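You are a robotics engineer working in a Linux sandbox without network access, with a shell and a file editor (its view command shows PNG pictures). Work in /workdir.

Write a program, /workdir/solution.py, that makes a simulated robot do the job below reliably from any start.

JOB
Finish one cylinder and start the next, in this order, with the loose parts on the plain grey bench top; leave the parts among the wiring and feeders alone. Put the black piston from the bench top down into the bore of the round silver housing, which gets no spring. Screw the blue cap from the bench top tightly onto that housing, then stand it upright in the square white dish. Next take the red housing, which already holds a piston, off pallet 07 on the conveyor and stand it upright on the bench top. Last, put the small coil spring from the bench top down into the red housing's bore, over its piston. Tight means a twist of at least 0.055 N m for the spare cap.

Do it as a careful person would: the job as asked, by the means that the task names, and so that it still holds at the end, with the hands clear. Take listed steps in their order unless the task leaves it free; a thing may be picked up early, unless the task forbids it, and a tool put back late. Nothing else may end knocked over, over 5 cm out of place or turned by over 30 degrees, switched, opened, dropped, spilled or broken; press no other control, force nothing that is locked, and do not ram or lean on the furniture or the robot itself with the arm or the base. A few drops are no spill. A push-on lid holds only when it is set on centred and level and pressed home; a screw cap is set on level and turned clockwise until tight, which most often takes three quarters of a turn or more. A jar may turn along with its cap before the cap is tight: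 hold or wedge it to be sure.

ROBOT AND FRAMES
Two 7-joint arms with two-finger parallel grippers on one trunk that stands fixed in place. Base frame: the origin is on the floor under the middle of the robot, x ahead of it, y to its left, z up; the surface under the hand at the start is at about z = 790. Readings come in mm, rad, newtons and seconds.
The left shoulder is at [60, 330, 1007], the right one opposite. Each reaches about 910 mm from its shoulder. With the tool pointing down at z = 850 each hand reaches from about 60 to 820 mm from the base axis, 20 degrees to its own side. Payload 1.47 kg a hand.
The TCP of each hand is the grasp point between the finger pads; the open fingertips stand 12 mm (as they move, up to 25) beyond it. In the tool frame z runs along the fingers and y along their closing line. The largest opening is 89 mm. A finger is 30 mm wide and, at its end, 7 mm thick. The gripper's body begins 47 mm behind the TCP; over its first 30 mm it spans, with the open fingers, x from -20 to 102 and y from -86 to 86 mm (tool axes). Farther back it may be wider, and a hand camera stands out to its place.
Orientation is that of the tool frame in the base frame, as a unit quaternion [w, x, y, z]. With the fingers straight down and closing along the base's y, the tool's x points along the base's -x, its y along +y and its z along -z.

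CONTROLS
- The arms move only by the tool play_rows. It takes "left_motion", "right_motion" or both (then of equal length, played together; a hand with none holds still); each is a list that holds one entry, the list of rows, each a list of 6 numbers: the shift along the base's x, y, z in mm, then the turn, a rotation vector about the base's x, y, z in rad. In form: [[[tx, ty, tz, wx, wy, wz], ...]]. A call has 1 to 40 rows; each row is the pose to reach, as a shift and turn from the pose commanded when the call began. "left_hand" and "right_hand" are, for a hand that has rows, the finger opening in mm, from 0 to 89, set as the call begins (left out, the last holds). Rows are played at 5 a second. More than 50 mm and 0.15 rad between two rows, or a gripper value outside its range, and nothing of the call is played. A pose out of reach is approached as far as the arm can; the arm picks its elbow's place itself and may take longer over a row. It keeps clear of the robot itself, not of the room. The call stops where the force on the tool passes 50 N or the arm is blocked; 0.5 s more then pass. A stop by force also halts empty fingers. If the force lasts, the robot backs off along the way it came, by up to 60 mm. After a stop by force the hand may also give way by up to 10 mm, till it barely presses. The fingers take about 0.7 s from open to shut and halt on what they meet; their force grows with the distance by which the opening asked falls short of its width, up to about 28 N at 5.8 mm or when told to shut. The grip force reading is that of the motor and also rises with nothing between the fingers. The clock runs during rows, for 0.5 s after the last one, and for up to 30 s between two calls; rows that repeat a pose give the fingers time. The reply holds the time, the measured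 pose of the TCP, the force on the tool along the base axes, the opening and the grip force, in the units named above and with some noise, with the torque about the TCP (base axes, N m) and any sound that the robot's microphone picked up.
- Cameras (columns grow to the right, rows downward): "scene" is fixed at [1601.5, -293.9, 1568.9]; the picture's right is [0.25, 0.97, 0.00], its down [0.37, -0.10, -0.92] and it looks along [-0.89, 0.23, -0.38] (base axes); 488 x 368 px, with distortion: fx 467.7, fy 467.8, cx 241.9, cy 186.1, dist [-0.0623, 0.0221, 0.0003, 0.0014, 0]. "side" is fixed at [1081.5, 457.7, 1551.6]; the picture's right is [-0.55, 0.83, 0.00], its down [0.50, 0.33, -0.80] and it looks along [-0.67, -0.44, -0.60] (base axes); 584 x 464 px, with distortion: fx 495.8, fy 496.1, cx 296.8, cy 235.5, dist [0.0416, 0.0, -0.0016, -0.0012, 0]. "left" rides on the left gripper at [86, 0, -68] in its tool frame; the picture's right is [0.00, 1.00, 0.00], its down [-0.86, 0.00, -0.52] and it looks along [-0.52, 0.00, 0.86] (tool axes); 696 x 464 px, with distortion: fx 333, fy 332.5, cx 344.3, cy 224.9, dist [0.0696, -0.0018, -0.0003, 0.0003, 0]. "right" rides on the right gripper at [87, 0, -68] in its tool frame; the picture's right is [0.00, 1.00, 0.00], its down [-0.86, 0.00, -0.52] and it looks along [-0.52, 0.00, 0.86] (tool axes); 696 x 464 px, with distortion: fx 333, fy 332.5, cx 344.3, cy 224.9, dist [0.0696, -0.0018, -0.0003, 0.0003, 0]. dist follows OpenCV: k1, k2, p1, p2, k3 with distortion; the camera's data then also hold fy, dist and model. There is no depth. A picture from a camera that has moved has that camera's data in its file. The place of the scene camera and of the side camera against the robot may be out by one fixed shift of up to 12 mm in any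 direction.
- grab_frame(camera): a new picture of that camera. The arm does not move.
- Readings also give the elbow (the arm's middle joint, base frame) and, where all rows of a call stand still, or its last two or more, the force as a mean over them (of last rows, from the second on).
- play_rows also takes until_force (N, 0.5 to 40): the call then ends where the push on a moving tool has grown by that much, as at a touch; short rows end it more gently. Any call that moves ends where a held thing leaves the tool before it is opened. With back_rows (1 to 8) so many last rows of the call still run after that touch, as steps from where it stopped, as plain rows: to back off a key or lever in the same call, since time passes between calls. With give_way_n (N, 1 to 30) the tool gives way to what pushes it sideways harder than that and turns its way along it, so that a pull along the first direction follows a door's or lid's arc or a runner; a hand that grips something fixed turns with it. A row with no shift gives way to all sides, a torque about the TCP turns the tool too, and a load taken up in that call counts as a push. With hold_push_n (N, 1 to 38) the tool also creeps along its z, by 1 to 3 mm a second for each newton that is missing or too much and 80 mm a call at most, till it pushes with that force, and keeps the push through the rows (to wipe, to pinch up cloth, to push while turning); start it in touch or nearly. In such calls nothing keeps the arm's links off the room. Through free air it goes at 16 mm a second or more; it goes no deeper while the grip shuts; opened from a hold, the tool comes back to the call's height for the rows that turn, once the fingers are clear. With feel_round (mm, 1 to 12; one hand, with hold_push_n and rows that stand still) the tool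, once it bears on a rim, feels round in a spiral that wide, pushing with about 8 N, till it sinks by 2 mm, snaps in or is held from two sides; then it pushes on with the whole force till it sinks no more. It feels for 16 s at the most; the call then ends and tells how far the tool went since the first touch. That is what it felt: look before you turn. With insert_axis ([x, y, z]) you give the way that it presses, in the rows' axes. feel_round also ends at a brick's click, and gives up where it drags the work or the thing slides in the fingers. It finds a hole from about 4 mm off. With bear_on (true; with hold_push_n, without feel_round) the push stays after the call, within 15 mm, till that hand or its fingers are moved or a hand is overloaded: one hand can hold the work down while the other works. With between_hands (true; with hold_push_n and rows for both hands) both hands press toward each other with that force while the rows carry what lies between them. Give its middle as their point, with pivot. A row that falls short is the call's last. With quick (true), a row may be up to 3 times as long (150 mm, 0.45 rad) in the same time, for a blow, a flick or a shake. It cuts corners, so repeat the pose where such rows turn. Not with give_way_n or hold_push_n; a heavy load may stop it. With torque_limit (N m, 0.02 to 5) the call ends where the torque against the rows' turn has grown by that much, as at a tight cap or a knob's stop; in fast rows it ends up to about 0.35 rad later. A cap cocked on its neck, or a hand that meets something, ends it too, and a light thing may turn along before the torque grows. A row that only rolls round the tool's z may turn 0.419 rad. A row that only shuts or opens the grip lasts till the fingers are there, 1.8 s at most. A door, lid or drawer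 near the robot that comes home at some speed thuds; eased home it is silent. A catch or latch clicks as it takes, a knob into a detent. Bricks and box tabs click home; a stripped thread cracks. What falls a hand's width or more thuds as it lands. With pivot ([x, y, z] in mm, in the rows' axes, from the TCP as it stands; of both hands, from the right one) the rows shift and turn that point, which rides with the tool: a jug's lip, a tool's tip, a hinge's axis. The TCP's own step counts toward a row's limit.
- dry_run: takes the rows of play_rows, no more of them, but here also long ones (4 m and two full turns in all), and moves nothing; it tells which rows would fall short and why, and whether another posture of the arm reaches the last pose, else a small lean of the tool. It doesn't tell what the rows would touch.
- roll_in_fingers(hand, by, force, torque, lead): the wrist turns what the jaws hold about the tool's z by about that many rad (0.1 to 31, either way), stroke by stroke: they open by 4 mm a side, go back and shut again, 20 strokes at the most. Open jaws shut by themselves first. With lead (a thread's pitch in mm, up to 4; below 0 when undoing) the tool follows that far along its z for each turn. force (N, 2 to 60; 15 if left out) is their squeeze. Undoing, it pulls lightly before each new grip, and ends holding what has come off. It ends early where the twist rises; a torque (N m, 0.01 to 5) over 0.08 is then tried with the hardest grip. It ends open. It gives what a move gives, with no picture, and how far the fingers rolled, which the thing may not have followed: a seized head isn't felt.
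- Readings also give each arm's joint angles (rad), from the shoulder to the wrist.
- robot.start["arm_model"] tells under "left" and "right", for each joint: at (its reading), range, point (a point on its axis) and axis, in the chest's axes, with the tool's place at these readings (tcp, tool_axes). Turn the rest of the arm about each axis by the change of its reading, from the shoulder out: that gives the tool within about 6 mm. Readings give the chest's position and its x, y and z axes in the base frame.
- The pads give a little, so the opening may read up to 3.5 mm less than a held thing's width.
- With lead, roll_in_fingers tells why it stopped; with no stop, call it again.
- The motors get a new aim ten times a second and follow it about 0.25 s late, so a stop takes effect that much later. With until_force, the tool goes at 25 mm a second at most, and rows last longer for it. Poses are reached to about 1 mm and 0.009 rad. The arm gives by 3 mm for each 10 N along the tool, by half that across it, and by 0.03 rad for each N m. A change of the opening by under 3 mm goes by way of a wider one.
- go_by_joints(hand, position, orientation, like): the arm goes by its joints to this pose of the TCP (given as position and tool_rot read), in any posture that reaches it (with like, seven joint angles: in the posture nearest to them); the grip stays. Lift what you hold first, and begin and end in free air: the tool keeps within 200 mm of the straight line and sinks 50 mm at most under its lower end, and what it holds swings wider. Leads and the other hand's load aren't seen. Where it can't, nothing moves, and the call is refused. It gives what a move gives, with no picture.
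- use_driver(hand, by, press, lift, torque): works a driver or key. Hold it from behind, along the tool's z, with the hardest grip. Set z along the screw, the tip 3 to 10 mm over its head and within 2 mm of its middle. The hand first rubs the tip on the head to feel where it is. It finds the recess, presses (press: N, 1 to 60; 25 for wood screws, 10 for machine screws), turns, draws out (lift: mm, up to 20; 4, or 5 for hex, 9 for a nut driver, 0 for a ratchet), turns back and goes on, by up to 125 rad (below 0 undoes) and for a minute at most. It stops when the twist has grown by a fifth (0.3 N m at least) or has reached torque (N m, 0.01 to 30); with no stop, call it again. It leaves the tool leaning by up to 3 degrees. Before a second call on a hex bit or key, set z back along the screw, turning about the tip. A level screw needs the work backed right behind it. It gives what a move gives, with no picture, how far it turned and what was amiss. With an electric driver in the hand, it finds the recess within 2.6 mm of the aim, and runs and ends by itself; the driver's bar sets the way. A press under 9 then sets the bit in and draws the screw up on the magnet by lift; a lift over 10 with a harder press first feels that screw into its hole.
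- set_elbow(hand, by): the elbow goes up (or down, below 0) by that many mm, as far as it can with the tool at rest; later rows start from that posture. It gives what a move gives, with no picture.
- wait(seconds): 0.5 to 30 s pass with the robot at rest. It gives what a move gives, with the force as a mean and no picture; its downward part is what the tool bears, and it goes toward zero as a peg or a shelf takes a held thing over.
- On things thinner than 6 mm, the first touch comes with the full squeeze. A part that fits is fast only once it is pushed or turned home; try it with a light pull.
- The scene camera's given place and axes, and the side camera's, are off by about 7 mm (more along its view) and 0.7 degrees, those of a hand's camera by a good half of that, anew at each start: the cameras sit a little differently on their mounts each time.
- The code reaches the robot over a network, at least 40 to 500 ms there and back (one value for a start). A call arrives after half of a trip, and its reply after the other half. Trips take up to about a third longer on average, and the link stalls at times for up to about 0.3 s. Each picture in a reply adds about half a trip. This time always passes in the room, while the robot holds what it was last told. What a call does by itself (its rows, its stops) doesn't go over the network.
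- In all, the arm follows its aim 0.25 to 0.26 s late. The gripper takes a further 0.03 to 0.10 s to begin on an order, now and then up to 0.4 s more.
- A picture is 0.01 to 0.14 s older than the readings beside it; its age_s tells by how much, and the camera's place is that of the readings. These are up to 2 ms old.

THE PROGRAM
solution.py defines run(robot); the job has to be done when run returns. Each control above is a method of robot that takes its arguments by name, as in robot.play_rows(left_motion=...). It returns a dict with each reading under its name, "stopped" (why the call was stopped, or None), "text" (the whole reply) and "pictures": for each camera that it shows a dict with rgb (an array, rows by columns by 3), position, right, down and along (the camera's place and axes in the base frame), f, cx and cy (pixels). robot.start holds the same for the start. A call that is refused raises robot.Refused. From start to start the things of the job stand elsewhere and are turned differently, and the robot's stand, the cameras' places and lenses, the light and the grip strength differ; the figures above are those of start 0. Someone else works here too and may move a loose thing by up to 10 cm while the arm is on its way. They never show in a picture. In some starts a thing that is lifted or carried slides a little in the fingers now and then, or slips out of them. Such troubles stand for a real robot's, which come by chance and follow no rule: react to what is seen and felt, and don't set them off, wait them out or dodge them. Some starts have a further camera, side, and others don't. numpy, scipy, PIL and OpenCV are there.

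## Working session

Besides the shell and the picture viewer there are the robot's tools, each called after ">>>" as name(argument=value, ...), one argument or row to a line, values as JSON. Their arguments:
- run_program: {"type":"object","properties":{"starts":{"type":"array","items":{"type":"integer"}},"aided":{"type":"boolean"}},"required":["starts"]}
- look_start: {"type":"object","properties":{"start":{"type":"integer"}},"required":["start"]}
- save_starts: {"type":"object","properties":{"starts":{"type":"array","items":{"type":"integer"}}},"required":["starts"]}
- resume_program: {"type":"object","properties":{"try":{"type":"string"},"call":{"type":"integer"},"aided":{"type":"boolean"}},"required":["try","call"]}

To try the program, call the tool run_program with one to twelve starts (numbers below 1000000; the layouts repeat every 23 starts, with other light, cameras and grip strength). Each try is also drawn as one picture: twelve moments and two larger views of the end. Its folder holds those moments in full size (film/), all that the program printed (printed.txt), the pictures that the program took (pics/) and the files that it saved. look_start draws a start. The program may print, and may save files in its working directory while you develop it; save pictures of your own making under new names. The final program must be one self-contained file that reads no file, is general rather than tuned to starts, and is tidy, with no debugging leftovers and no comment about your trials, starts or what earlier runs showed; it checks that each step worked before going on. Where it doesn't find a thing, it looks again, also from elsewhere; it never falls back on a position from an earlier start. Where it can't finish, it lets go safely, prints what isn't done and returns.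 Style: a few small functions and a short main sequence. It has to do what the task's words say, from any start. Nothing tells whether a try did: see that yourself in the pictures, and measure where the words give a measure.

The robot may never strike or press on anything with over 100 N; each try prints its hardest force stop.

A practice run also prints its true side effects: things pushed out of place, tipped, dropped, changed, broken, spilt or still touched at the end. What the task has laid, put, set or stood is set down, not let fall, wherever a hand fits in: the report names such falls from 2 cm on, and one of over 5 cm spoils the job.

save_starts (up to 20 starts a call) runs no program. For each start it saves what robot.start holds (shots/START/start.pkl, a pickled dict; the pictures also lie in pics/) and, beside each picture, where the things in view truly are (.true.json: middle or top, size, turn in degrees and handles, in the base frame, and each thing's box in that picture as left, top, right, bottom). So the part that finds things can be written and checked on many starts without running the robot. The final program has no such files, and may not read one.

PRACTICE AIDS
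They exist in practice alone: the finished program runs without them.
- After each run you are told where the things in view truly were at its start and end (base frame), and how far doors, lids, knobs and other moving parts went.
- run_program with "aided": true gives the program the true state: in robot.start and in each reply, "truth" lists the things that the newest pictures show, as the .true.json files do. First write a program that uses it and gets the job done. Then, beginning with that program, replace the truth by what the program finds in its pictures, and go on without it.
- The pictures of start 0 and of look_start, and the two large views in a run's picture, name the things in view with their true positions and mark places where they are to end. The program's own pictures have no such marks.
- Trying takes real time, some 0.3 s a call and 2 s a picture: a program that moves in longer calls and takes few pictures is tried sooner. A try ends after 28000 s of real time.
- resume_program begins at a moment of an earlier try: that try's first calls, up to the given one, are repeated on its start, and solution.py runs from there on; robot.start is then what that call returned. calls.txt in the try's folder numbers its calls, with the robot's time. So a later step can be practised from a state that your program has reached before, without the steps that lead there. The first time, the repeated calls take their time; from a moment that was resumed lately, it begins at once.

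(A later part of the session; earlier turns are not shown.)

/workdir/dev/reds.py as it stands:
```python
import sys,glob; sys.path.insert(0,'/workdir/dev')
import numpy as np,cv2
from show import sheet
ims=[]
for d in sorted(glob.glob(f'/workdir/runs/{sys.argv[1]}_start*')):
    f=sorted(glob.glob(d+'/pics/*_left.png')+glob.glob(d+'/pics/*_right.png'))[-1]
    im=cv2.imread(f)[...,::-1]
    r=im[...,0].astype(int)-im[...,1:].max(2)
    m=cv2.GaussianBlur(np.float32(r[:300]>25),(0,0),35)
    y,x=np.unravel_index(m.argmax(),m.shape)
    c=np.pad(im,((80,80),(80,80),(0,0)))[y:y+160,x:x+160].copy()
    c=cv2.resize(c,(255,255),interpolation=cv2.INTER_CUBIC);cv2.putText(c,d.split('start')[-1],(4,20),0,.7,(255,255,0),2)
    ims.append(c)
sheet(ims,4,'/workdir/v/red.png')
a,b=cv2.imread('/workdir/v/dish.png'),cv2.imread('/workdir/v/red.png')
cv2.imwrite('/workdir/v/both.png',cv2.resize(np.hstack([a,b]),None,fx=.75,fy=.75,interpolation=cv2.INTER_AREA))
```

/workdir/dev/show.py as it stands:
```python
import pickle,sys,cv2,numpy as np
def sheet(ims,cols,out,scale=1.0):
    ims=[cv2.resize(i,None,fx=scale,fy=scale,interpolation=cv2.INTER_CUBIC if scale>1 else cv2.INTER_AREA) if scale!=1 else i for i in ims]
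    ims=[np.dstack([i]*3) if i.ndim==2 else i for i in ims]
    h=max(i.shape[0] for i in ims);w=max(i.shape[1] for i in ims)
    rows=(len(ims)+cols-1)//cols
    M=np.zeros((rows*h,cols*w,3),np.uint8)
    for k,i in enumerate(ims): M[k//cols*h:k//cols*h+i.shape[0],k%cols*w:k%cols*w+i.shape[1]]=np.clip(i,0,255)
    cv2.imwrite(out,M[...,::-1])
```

View /workdir/v/both.png

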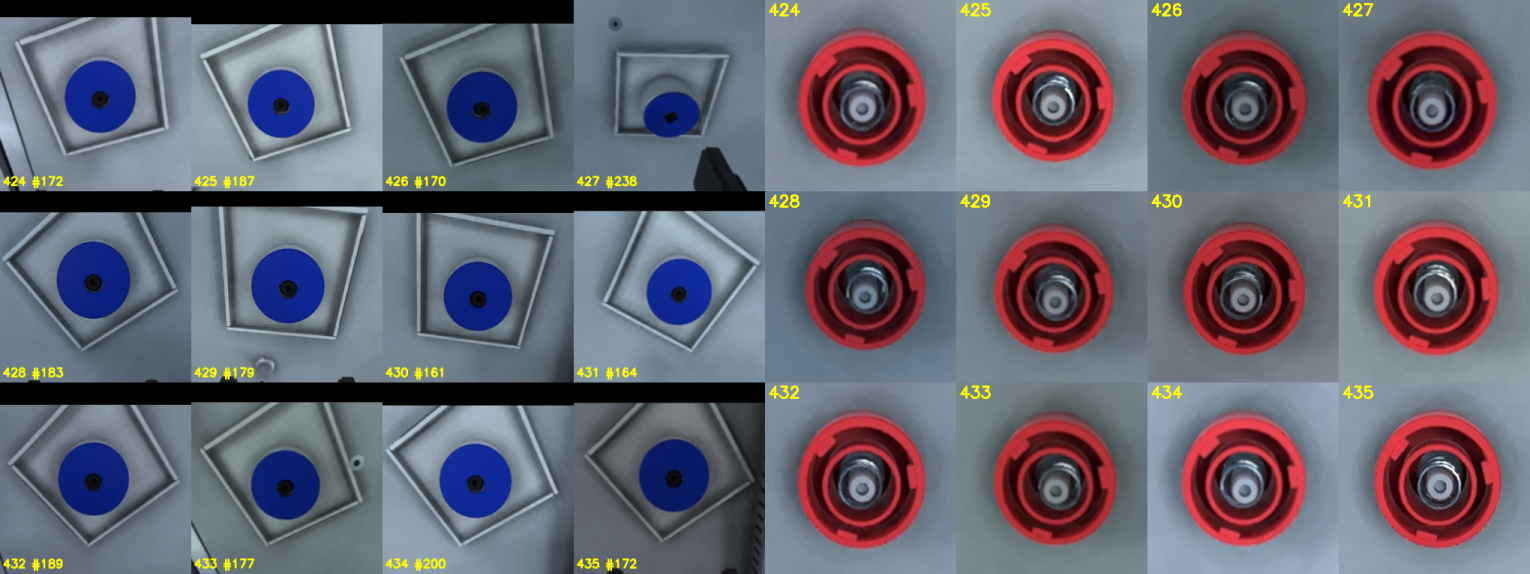

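>>> run_program(
  starts=[436,437,438,439,440,441,442,443,444,445,446],
)

```text
start 436: the program ran to its end; ended at 375 s after 200 calls; force stops 0; side effects: none; picture: runs/057_start436/film.png
truly, at the start (base frame, mm): large piston middle [437.0, 92.0, 802.0], turned -115.0 degrees; housing silver top [366.0, -18.0, 793.0], turned 3.0 degrees; large-bore housing middle [366.0, -18.0, 802.0], turned -75.0 degrees; weighing dish top [517.0, 66.0, 793.0], turned 15.0 degrees; large-bore housing middle [792.0, 363.0, 973.0], turned -100.0 degrees; assembly bench top top [480.0, -400.0, 790.0], turned -90.0 degrees; coil spring middle [529.0, 200.0, 798.0], turned -160.0 degrees; housing red top [792.0, 363.0, 964.0], turned -90.0 degrees; weighing dish middle [517.0, 66.0, 795.0], turned 15.0 degrees; spare cap middle [450.0, -20.0, 794.0], turned -90.0 degrees; near limit switch middle [650.0, 398.0, 939.0], slid to -0.0 (shut 0.0, open 4.0)
truly, at the end (base frame, mm): large piston middle [519.0, 66.0, 808.0], turned -161.0 degrees; housing silver top [519.0, 65.0, 796.0], turned -113.0 degrees; large-bore housing middle [519.0, 65.0, 805.0], turned 169.0 degrees; weighing dish top [517.0, 66.0, 793.0], turned 15.0 degrees; large-bore housing middle [379.0, 94.0, 802.0], turned -139.0 degrees; assembly bench top top [480.0, -400.0, 790.0], turned -90.0 degrees; coil spring middle [379.0, 94.0, 805.0], turned -117.0 degrees; housing red top [379.0, 94.0, 793.0], turned -129.0 degrees; near limit switch middle [650.0, 398.0, 939.0], slid to -0.0 (shut 0.0, open 4.0)
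truly, parts that move: near limit switch slides from 0 (shut) to 4 (open) mm: -0 at the start, -0 to -0 on the way, -0 at the end; gauge plunger slides from 0 (shut) to 55 (open) mm: -0 at the start, -0 to -0 on the way, -0 at the end; conveyor clamp knob turns from 0 (shut) to 180 (open) degrees: 0 at the start, 0 to 0 on the way, 0 at the end; clamp link slides from -5 (shut) to 5 (open) mm: 0 at the start, 0 to 0 on the way, 0 at the end; plate clamp knob turns from 0 (shut) to 180 (open) degrees: 0 at the start, 0 to 0 on the way, 0 at the end

start 437: the program ran to its end; ended at 323 s after 189 calls; force stops 0; side effects: none; picture: runs/057_start437/film.png
truly, at the start (base frame, mm): large piston middle [317.0, 163.0, 802.0], turned 114.0 degrees; housing silver top [302.0, 235.0, 793.0], turned 154.0 degrees; large-bore housing middle [302.0, 235.0, 802.0], turned 76.0 degrees; weighing dish top [261.0, -31.0, 793.0], turned 107.0 degrees; large-bore housing middle [692.0, 363.0, 973.0], turned -100.0 degrees; assembly bench top top [380.0, -400.0, 790.0], turned -90.0 degrees; coil spring middle [384.0, 103.0, 798.0], turned 62.0 degrees; housing red top [692.0, 363.0, 964.0], turned -90.0 degrees; near limit switch middle [550.0, 398.0, 939.0], slid to -0.0 (shut 0.0, open 4.0); spare cap middle [350.0, -20.0, 794.0], turned -90.0 degrees; small piston middle [364.0, -120.0, 802.0], turned -90.0 degrees; weighing dish middle [261.0, -31.0, 795.0], turned 107.0 degrees; small piston middle [692.0, 363.0, 976.0], turned -90.0 degrees
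truly, at the end (base frame, mm): large piston middle [261.0, -31.0, 808.0], turned -131.0 degrees; housing silver top [261.0, -31.0, 796.0], turned -97.0 degrees; large-bore housing middle [261.0, -31.0, 805.0], turned -175.0 degrees; weighing dish top [261.0, -31.0, 793.0], turned 107.0 degrees; large-bore housing middle [473.0, 93.0, 802.0], turned -133.0 degrees; assembly bench top top [380.0, -400.0, 790.0], turned -90.0 degrees; coil spring middle [473.0, 92.0, 805.0], turned 66.0 degrees; housing red top [473.0, 93.0, 793.0], turned -123.0 degrees; near limit switch middle [550.0, 398.0, 939.0], slid to -0.0 (shut 0.0, open 4.0)
truly, parts that move: near limit switch slides from 0 (shut) to 4 (open) mm: -0 at the start, -0 to -0 on the way, -0 at the end; gauge plunger slides from 0 (shut) to 55 (open) mm: -0 at the start, -0 to -0 on the way, -0 at the end; spring slide slides from 0 (shut) to 80 (open) mm: 0 at the start, 0 to 0 on the way, 0 at the end; conveyor clamp knob turns from 0 (shut) to 180 (open) degrees: 0 at the start, 0 to 0 on the way, 0 at the end; clamp link slides from -5 (shut) to 5 (open) mm: 0 at the start, 0 to 0 on the way, 0 at the end; plate clamp knob turns from 0 (shut) to 180 (open) degrees: 0 at the start, 0 to 0 on the way, 0 at the end

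start 438: the program ran to its end; ended at 399 s after 194 calls; force stops 0; side effects: none; picture: runs/057_start438/film.png
truly, at the start (base frame, mm): large piston middle [462.0, 229.0, 802.0], turned 8.0 degrees; housing silver top [585.0, 139.0, 793.0], turned -46.0 degrees; large-bore housing middle [585.0, 139.0, 802.0], turned -124.0 degrees; weighing dish top [606.0, -42.0, 793.0], turned -167.0 degrees; large-bore housing middle [792.0, 413.0, 973.0], turned -100.0 degrees; assembly bench top top [480.0, -350.0, 790.0], turned -90.0 degrees; coil spring middle [556.0, 269.0, 798.0], turned -44.0 degrees; housing red top [792.0, 413.0, 964.0], turned -90.0 degrees; small piston middle [465.0, -70.0, 802.0], turned -90.0 degrees
truly, at the end (base frame, mm): large piston middle [607.0, -41.0, 808.0], turned 121.0 degrees; housing silver top [607.0, -42.0, 796.0], turned 72.0 degrees; large-bore housing middle [607.0, -42.0, 805.0], turned -6.0 degrees; weighing dish top [606.0, -42.0, 793.0], turned -167.0 degrees; large-bore housing middle [451.0, 79.0, 802.0], turned -139.0 degrees; assembly bench top top [480.0, -350.0, 790.0], turned -90.0 degrees; coil spring middle [451.0, 80.0, 805.0], turned -69.0 degrees; housing red top [451.0, 79.0, 793.0], turned -129.0 degrees
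truly, parts that move: gauge plunger slides from 0 (shut) to 55 (open) mm: -0 at the start, -0 to -0 on the way, -0 at the end; spring slide slides from 0 (shut) to 80 (open) mm: 0 at the start, 0 to 0 on the way, 0 at the end; conveyor clamp knob turns from 0 (shut) to 180 (open) degrees: 0 at the start, 0 to 0 on the way, 0 at the end; clamp link slides from -5 (shut) to 5 (open) mm: 0 at the start, 0 to 0 on the way, 0 at the end; plate clamp knob turns from 0 (shut) to 180 (open) degrees: 0 at the start, 0 to 0 on the way, 0 at the end; near limit switch slides from 0 (shut) to 4 (open) mm: -0 at the start, -0 to -0 on the way, -0 at the end

start 439: the program ran to its end; ended at 359 s after 224 calls; force stops 0; side effects: none; picture: runs/057_start439/film.png
truly, at the start (base frame, mm): large piston middle [306.0, 52.0, 802.0], turned -51.0 degrees; housing silver top [517.0, 85.0, 793.0], turned -172.0 degrees; large-bore housing middle [517.0, 85.0, 802.0], turned 110.0 degrees; weighing dish top [365.0, -178.0, 793.0], turned 30.0 degrees; large-bore housing middle [742.0, 363.0, 973.0], turned -100.0 degrees; assembly bench top top [430.0, -400.0, 790.0], turned -90.0 degrees; coil spring middle [447.0, -34.0, 798.0], turned -142.0 degrees; housing red top [742.0, 363.0, 964.0], turned -90.0 degrees; spare cap middle [400.0, -20.0, 794.0], turned -90.0 degrees; weighing dish middle [365.0, -178.0, 795.0], turned 30.0 degrees; small piston middle [460.0, -197.0, 802.0], turned -90.0 degrees
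truly, at the end (base frame, mm): large piston middle [366.0, -178.0, 808.0], turned 48.0 degrees; housing silver top [366.0, -178.0, 796.0], turned -100.0 degrees; large-bore housing middle [366.0, -178.0, 805.0], turned -178.0 degrees; weighing dish top [365.0, -178.0, 793.0], turned 30.0 degrees; large-bore housing middle [450.0, 82.0, 802.0], turned -136.0 degrees; assembly bench top top [430.0, -400.0, 790.0], turned -90.0 degrees; coil spring middle [450.0, 81.0, 805.0], turned -138.0 degrees; housing red top [450.0, 82.0, 793.0], turned -126.0 degrees; spare cap middle [366.0, -178.0, 818.0], turned 0.0 degrees; weighing dish middle [365.0, -178.0, 795.0], turned 30.0 degrees; small piston middle [460.0, -197.0, 802.0], turned -90.0 degrees
truly, parts that move: gauge plunger slides from 0 (shut) to 55 (open) mm: -0 at the start, -0 to -0 on the way, -0 at the end; spring slide slides from 0 (shut) to 80 (open) mm: 0 at the start, 0 to 0 on the way, 0 at the end; conveyor clamp knob turns from 0 (shut) to 180 (open) degrees: 0 at the start, 0 to 0 on the way, 0 at the end; clamp link slides from -5 (shut) to 5 (open) mm: 0 at the start, 0 to 0 on the way, 0 at the end; plate clamp knob turns from 0 (shut) to 180 (open) degrees: 0 at the start, 0 to 0 on the way, 0 at the end; near limit switch slides from 0 (shut) to 4 (open) mm: -0 at the start, -0 to -0 on the way, -0 at the end
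fill_dish: the cylinder slipped out of the fingers

start 440: the program ran to its end; ended at 414 s after 238 calls; force stops 0; side effects: none; picture: runs/057_start440/film.png
truly, at the start (base frame, mm): large piston middle [429.0, 152.0, 802.0], turned 16.0 degrees; housing silver top [611.0, -22.0, 793.0], turned 31.0 degrees; large-bore housing middle [611.0, -22.0, 802.0], turned -47.0 degrees; weighing dish top [465.0, -343.0, 793.0], turned -77.0 degrees; large-bore housing middle [792.0, 363.0, 973.0], turned -100.0 degrees; assembly bench top top [480.0, -400.0, 790.0], turned -90.0 degrees; coil spring middle [337.0, -57.0, 798.0], turned -123.0 degrees; housing red top [792.0, 363.0, 964.0], turned -90.0 degrees; spare cap middle [450.0, -20.0, 794.0], turned -90.0 degrees
truly, at the end (base frame, mm): large piston middle [466.0, -343.0, 808.0], turned -154.0 degrees; housing silver top [467.0, -342.0, 796.0], turned -116.0 degrees; large-bore housing middle [467.0, -342.0, 805.0], turned 166.0 degrees; weighing dish top [465.0, -343.0, 793.0], turned -77.0 degrees; large-bore housing middle [450.0, 80.0, 802.0], turned -137.0 degrees; assembly bench top top [480.0, -400.0, 790.0], turned -90.0 degrees; coil spring middle [450.0, 80.0, 805.0], turned -91.0 degrees; housing red top [450.0, 80.0, 793.0], turned -127.0 degrees; spare cap middle [467.0, -342.0, 818.0], turned 24.0 degrees; weighing dish middle [465.0, -343.0, 795.0], turned -77.0 degrees; near limit switch middle [650.0, 398.0, 939.0], slid to -0.0 (shut 0.0, open 4.0); small piston middle [510.0, -241.0, 802.0], turned -90.0 degrees
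truly, parts that move: near limit switch slides from 0 (shut) to 4 (open) mm: -0 at the start, -0 to -0 on the way, -0 at the end; spring slide slides from 0 (shut) to 80 (open) mm: 0 at the start, 0 to 0 on the way, 0 at the end; conveyor clamp knob turns from 0 (shut) to 180 (open) degrees: 0 at the start, 0 to 0 on the way, 0 at the end; clamp link slides from -5 (shut) to 5 (open) mm: 0 at the start, 0 to 0 on the way, 0 at the end
fill_dish: the cylinder slipped out of the fingers
fill_dish: the cylinder slipped out of the fingers

start 441: the program ran to its end; ended at 317 s after 196 calls; force stops 0; side effects: none; picture: runs/057_start441/film.png
truly, at the start (base frame, mm): large piston middle [238.0, 186.0, 802.0], turned 43.0 degrees; housing silver top [309.0, 120.0, 793.0], turned -72.0 degrees; large-bore housing middle [309.0, 120.0, 802.0], turned -150.0 degrees; weighing dish top [228.0, -92.0, 793.0], turned -31.0 degrees; large-bore housing middle [692.0, 413.0, 973.0], turned -100.0 degrees; assembly bench top top [380.0, -350.0, 790.0], turned -90.0 degrees; coil spring middle [396.0, 77.0, 798.0], turned -93.0 degrees; housing red top [692.0, 413.0, 964.0], turned -90.0 degrees; small piston middle [345.0, -70.0, 802.0], turned -90.0 degrees; spare cap middle [350.0, 30.0, 794.0], turned -90.0 degrees
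truly, at the end (base frame, mm): housing silver top [229.0, -92.0, 796.0], turned 22.0 degrees; large-bore housing middle [229.0, -92.0, 805.0], turned -56.0 degrees; weighing dish top [228.0, -92.0, 793.0], turned -31.0 degrees; large-bore housing middle [478.0, 127.0, 802.0], turned -133.0 degrees; assembly bench top top [380.0, -350.0, 790.0], turned -90.0 degrees; coil spring middle [478.0, 128.0, 805.0], turned -85.0 degrees; housing red top [478.0, 127.0, 793.0], turned -123.0 degrees; near limit switch middle [550.0, 448.0, 939.0], slid to -0.0 (shut 0.0, open 4.0); gauge plunger middle [660.0, -500.0, 952.0], slid to -0.0 (shut 0.0, open 55.0)
truly, parts that move: near limit switch slides from 0 (shut) to 4 (open) mm: -0 at the start, -0 to -0 on the way, -0 at the end; gauge plunger slides from 0 (shut) to 55 (open) mm: -0 at the start, -0 to -0 on the way, -0 at the end; spring slide slides from 0 (shut) to 80 (open) mm: 0 at the start, 0 to 0 on the way, 0 at the end; conveyor clamp knob turns from 0 (shut) to 180 (open) degrees: 0 at the start, 0 to 0 on the way, 0 at the end; clamp link slides from -5 (shut) to 5 (open) mm: 0 at the start, 0 to 0 on the way, 0 at the end; plate clamp knob turns from 0 (shut) to 180 (open) degrees: 0 at the start, 0 to 0 on the way, 0 at the end

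start 442: the program ran to its end; ended at 417 s after 216 calls; force stops 0; side effects: none; picture: runs/057_start442/film.png
truly, at the start (base frame, mm): large piston middle [508.0, -149.0, 802.0], turned -99.0 degrees; housing silver top [365.0, 1.0, 793.0], turned -94.0 degrees; large-bore housing middle [365.0, 1.0, 802.0], turned -172.0 degrees; weighing dish top [581.0, -25.0, 793.0], turned 60.0 degrees; large-bore housing middle [792.0, 363.0, 973.0], turned -100.0 degrees; assembly bench top top [480.0, -400.0, 790.0], turned -90.0 degrees; coil spring middle [450.0, -169.0, 798.0], turned -111.0 degrees; housing red top [792.0, 363.0, 964.0], turned -90.0 degrees
truly, at the end (base frame, mm): large piston middle [581.0, -24.0, 808.0], turned -54.0 degrees; housing silver top [581.0, -24.0, 796.0], turned -80.0 degrees; large-bore housing middle [581.0, -24.0, 805.0], turned -158.0 degrees; weighing dish top [581.0, -25.0, 793.0], turned 60.0 degrees; large-bore housing middle [451.0, 80.0, 802.0], turned -135.0 degrees; assembly bench top top [480.0, -400.0, 790.0], turned -90.0 degrees; coil spring middle [450.0, 79.0, 805.0], turned -87.0 degrees; housing red top [451.0, 80.0, 793.0], turned -125.0 degrees; small piston middle [510.0, -251.0, 802.0], turned -90.0 degrees
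truly, parts that move: gauge plunger slides from 0 (shut) to 55 (open) mm: -0 at the start, -0 to -0 on the way, -0 at the end; spring slide slides from 0 (shut) to 80 (open) mm: 0 at the start, 0 to 0 on the way, 0 at the end; conveyor clamp knob turns from 0 (shut) to 180 (open) degrees: 0 at the start, 0 to 0 on the way, 0 at the end; clamp link slides from -5 (shut) to 5 (open) mm: 0 at the start, 0 to 0 on the way, 0 at the end; plate clamp knob turns from 0 (shut) to 180 (open) degrees: 0 at the start, 0 to 0 on the way, 0 at the end; near limit switch slides from 0 (shut) to 4 (open) mm: -0 at the start, -0 to -0 on the way, -0 at the end

start 443: the program ran to its end; ended at 383 s after 230 calls; force stops 0; side effects: none; picture: runs/057_start443/film.png
truly, at the start (base frame, mm): large piston middle [397.0, -269.0, 802.0], turned 46.0 degrees; housing silver top [478.0, 199.0, 793.0], turned 10.0 degrees; large-bore housing middle [478.0, 199.0, 802.0], turned -68.0 degrees; weighing dish top [448.0, -142.0, 793.0], turned -84.0 degrees; large-bore housing middle [742.0, 363.0, 973.0], turned -100.0 degrees; assembly bench top top [430.0, -400.0, 790.0], turned -90.0 degrees; coil spring middle [572.0, 117.0, 798.0], turned -125.0 degrees; housing red top [742.0, 363.0, 964.0], turned -90.0 degrees
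truly, at the end (base frame, mm): large piston middle [449.0, -142.0, 808.0], turned 82.0 degrees; housing silver top [449.0, -142.0, 796.0], turned 8.0 degrees; large-bore housing middle [449.0, -142.0, 805.0], turned -70.0 degrees; weighing dish top [448.0, -142.0, 793.0], turned -84.0 degrees; large-bore housing middle [449.0, 83.0, 802.0], turned -135.0 degrees; assembly bench top top [430.0, -400.0, 790.0], turned -90.0 degrees; coil spring middle [450.0, 82.0, 805.0], turned -137.0 degrees; housing red top [449.0, 83.0, 793.0], turned -125.0 degrees; near limit switch middle [600.0, 398.0, 939.0], slid to -0.0 (shut 0.0, open 4.0); small piston middle [460.0, -236.0, 802.0], turned -90.0 degrees
truly, parts that move: near limit switch slides from 0 (shut) to 4 (open) mm: -0 at the start, -0 to -0 on the way, -0 at the end; gauge plunger slides from 0 (shut) to 55 (open) mm: -0 at the start, -0 to -0 on the way, -0 at the end; spring slide slides from 0 (shut) to 80 (open) mm: 0 at the start, 0 to 0 on the way, 0 at the end; conveyor clamp knob turns from 0 (shut) to 180 (open) degrees: 0 at the start, 0 to 0 on the way, 0 at the end; clamp link slides from -5 (shut) to 5 (open) mm: 0 at the start, 0 to 0 on the way, 0 at the end; plate clamp knob turns from 0 (shut) to 180 (open) degrees: 0 at the start, 0 to 0 on the way, 0 at the end

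start 444: the program ran to its end; ended at 404 s after 209 calls; force stops 0; side effects: none; picture: runs/057_start444/film.png
truly, at the start (base frame, mm): large piston middle [361.0, -119.0, 802.0], turned -20.0 degrees; housing silver top [532.0, 188.0, 793.0], turned -16.0 degrees; large-bore housing middle [532.0, 188.0, 802.0], turned -94.0 degrees; weighing dish top [540.0, -240.0, 793.0], turned -104.0 degrees; large-bore housing middle [742.0, 413.0, 973.0], turned -100.0 degrees; assembly bench top top [430.0, -350.0, 790.0], turned -90.0 degrees; coil spring middle [441.0, 118.0, 798.0], turned 81.0 degrees; housing red top [742.0, 413.0, 964.0], turned -90.0 degrees
truly, at the end (base frame, mm): large piston middle [540.0, -240.0, 808.0], turned 61.0 degrees; housing silver top [540.0, -240.0, 796.0], turned 24.0 degrees; large-bore housing middle [540.0, -240.0, 805.0], turned -54.0 degrees; weighing dish top [540.0, -240.0, 793.0], turned -104.0 degrees; large-bore housing middle [371.0, 72.0, 802.0], turned -146.0 degrees; assembly bench top top [430.0, -350.0, 790.0], turned -90.0 degrees; coil spring middle [371.0, 71.0, 805.0], turned 105.0 degrees; housing red top [371.0, 72.0, 793.0], turned -136.0 degrees; spare cap middle [540.0, -240.0, 818.0], turned -26.0 degrees
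truly, parts that move: gauge plunger slides from 0 (shut) to 55 (open) mm: -0 at the start, -0 to -0 on the way, -0 at the end; spring slide slides from 0 (shut) to 80 (open) mm: 0 at the start, 0 to 0 on the way, 0 at the end; conveyor clamp knob turns from 0 (shut) to 180 (open) degrees: 0 at the start, 0 to 0 on the way, 0 at the end; clamp link slides from -5 (shut) to 5 (open) mm: 0 at the start, 0 to 0 on the way, 0 at the end; plate clamp knob turns from 0 (shut) to 180 (open) degrees: 0 at the start, 0 to 0 on the way, 0 at the end; near limit switch slides from 0 (shut) to 4 (open) mm: -0 at the start, -0 to -0 on the way, -0 at the end
fill_dish: the cylinder has to go to the other arm

start 445: the program ran to its end; ended at 363 s after 214 calls; force stops 0; side effects: none; picture: runs/057_start445/film.png
truly, at the start (base frame, mm): large piston middle [249.0, 62.0, 802.0], turned -63.0 degrees; housing silver top [297.0, -184.0, 793.0], turned 68.0 degrees; large-bore housing middle [297.0, -184.0, 802.0], turned -10.0 degrees; weighing dish top [564.0, -354.0, 793.0], turned -103.0 degrees; large-bore housing middle [742.0, 313.0, 973.0], turned -100.0 degrees; assembly bench top top [430.0, -450.0, 790.0], turned -90.0 degrees; coil spring middle [302.0, -131.0, 798.0], turned 94.0 degrees; housing red top [742.0, 313.0, 964.0], turned -90.0 degrees; spare cap middle [400.0, -70.0, 794.0], turned -90.0 degrees
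truly, at the end (base frame, mm): large piston middle [564.0, -355.0, 808.0], turned 94.0 degrees; housing silver top [564.0, -355.0, 796.0], turned -153.0 degrees; large-bore housing middle [564.0, -355.0, 805.0], turned 129.0 degrees; weighing dish top [564.0, -354.0, 793.0], turned -103.0 degrees; large-bore housing middle [450.0, 79.0, 802.0], turned -132.0 degrees; assembly bench top top [430.0, -450.0, 790.0], turned -90.0 degrees; coil spring middle [451.0, 79.0, 805.0], turned 126.0 degrees; housing red top [450.0, 79.0, 793.0], turned -122.0 degrees; small piston middle [460.0, -247.0, 802.0], turned -90.0 degrees; spare cap middle [564.0, -355.0, 818.0], turned 62.0 degrees
truly, parts that move: gauge plunger slides from 0 (shut) to 55 (open) mm: -0 at the start, -0 to -0 on the way, -0 at the end; spring slide slides from 0 (shut) to 80 (open) mm: 0 at the start, 0 to 0 on the way, 0 at the end; belt switch turns from -45 (shut) to 45 (open) degrees: 0 at the start, 0 to 0 on the way, 0 at the end; main switch turns from 0 (shut) to 90 (open) degrees: 90 at the start, 90 to 90 on the way, 90 at the end; conveyor clamp knob turns from 0 (shut) to 180 (open) degrees: 0 at the start, 0 to 0 on the way, 0 at the end; clamp link slides from -5 (shut) to 5 (open) mm: 0 at the start, 0 to 0 on the way, 0 at the end; plate clamp knob turns from 0 (shut) to 180 (open) degrees: 0 at the start, 0 to 0 on the way, 0 at the end; near limit switch slides from 0 (shut) to 4 (open) mm: -0 at the start, -0 to -0 on the way, -0 at the end

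start 446: the program ran to its end; ended at 333 s after 205 calls; force stops 0; side effects: none; picture: runs/057_start446/film.png
truly, at the start (base frame, mm): large piston middle [330.0, -188.0, 802.0], turned 145.0 degrees; housing silver top [551.0, 74.0, 793.0], turned -90.0 degrees; large-bore housing middle [551.0, 74.0, 802.0], turned -168.0 degrees; weighing dish top [358.0, -93.0, 793.0], turned -105.0 degrees; large-bore housing middle [792.0, 413.0, 973.0], turned -100.0 degrees; assembly bench top top [480.0, -350.0, 790.0], turned -90.0 degrees; coil spring middle [603.0, 24.0, 798.0], turned 8.0 degrees; housing red top [792.0, 413.0, 964.0], turned -90.0 degrees; weighing dish middle [358.0, -93.0, 795.0], turned -105.0 degrees; small piston middle [510.0, -187.0, 802.0], turned -90.0 degrees
truly, at the end (base frame, mm): large piston middle [358.0, -92.0, 808.0], turned -65.0 degrees; housing silver top [359.0, -92.0, 796.0], turned 7.0 degrees; large-bore housing middle [359.0, -92.0, 805.0], turned -71.0 degrees; weighing dish top [358.0, -93.0, 793.0], turned -105.0 degrees; large-bore housing middle [449.0, 79.0, 802.0], turned -139.0 degrees; assembly bench top top [480.0, -350.0, 790.0], turned -90.0 degrees; coil spring middle [450.0, 78.0, 805.0], turned 1.0 degrees; housing red top [449.0, 79.0, 793.0], turned -129.0 degrees
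truly, parts that move: gauge plunger slides from 0 (shut) to 55 (open) mm: -0 at the start, -0 to -0 on the way, -0 at the end; spring slide slides from 0 (shut) to 80 (open) mm: 0 at the start, 0 to 0 on the way, 0 at the end; conveyor clamp knob turns from 0 (shut) to 180 (open) degrees: 0 at the start, 0 to 0 on the way, 0 at the end; clamp link slides from -5 (shut) to 5 (open) mm: 0 at the start, 0 to 0 on the way, 0 at the end; plate clamp knob turns from 0 (shut) to 180 (open) degrees: 0 at the start, 0 to 0 on the way, 0 at the end; near limit switch slides from 0 (shut) to 4 (open) mm: -0 at the start, -0 to -0 on the way, -0 at the end
```

```bash
cd /workdir; python dev/dishes.py 057; cp v/a.png v/dish.png; python dev/reds.py 057; cmp solution.py dev/solution_v7.py && cmp solution.py runs/057_start446/solution.py && echo same; grep -n -E "^(import|from) " solution.py; cat runs/05[67]*/printed.txt | sort | uniq -c
```

```text
same
5:from contextlib import suppress
7:import cv2
8:import numpy as np
9:from numpy.linalg import norm
10:from scipy.optimize import least_squares
11:from scipy.spatial.transform import Rotation
      1 fill_dish: the cylinder has to go to the other arm
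      3 fill_dish: the cylinder slipped out of the fingers
      2 insert_spring: the fingers missed the spring
```

View /workdir/v/both.png

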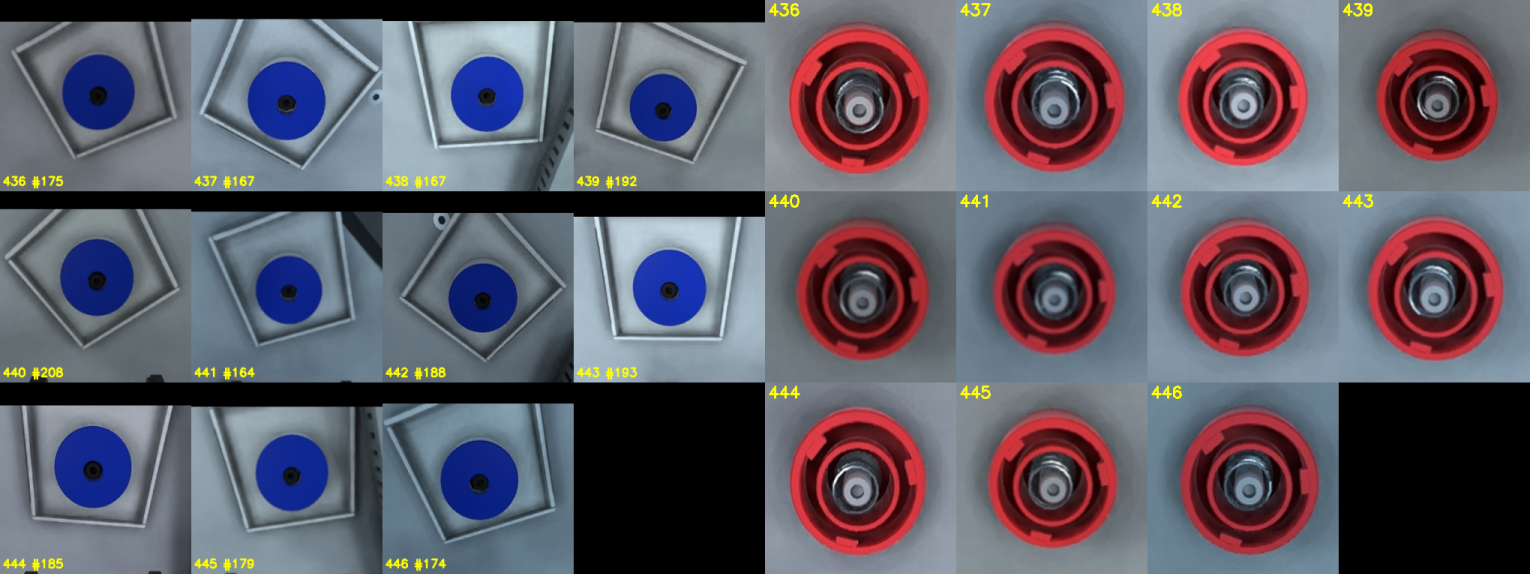

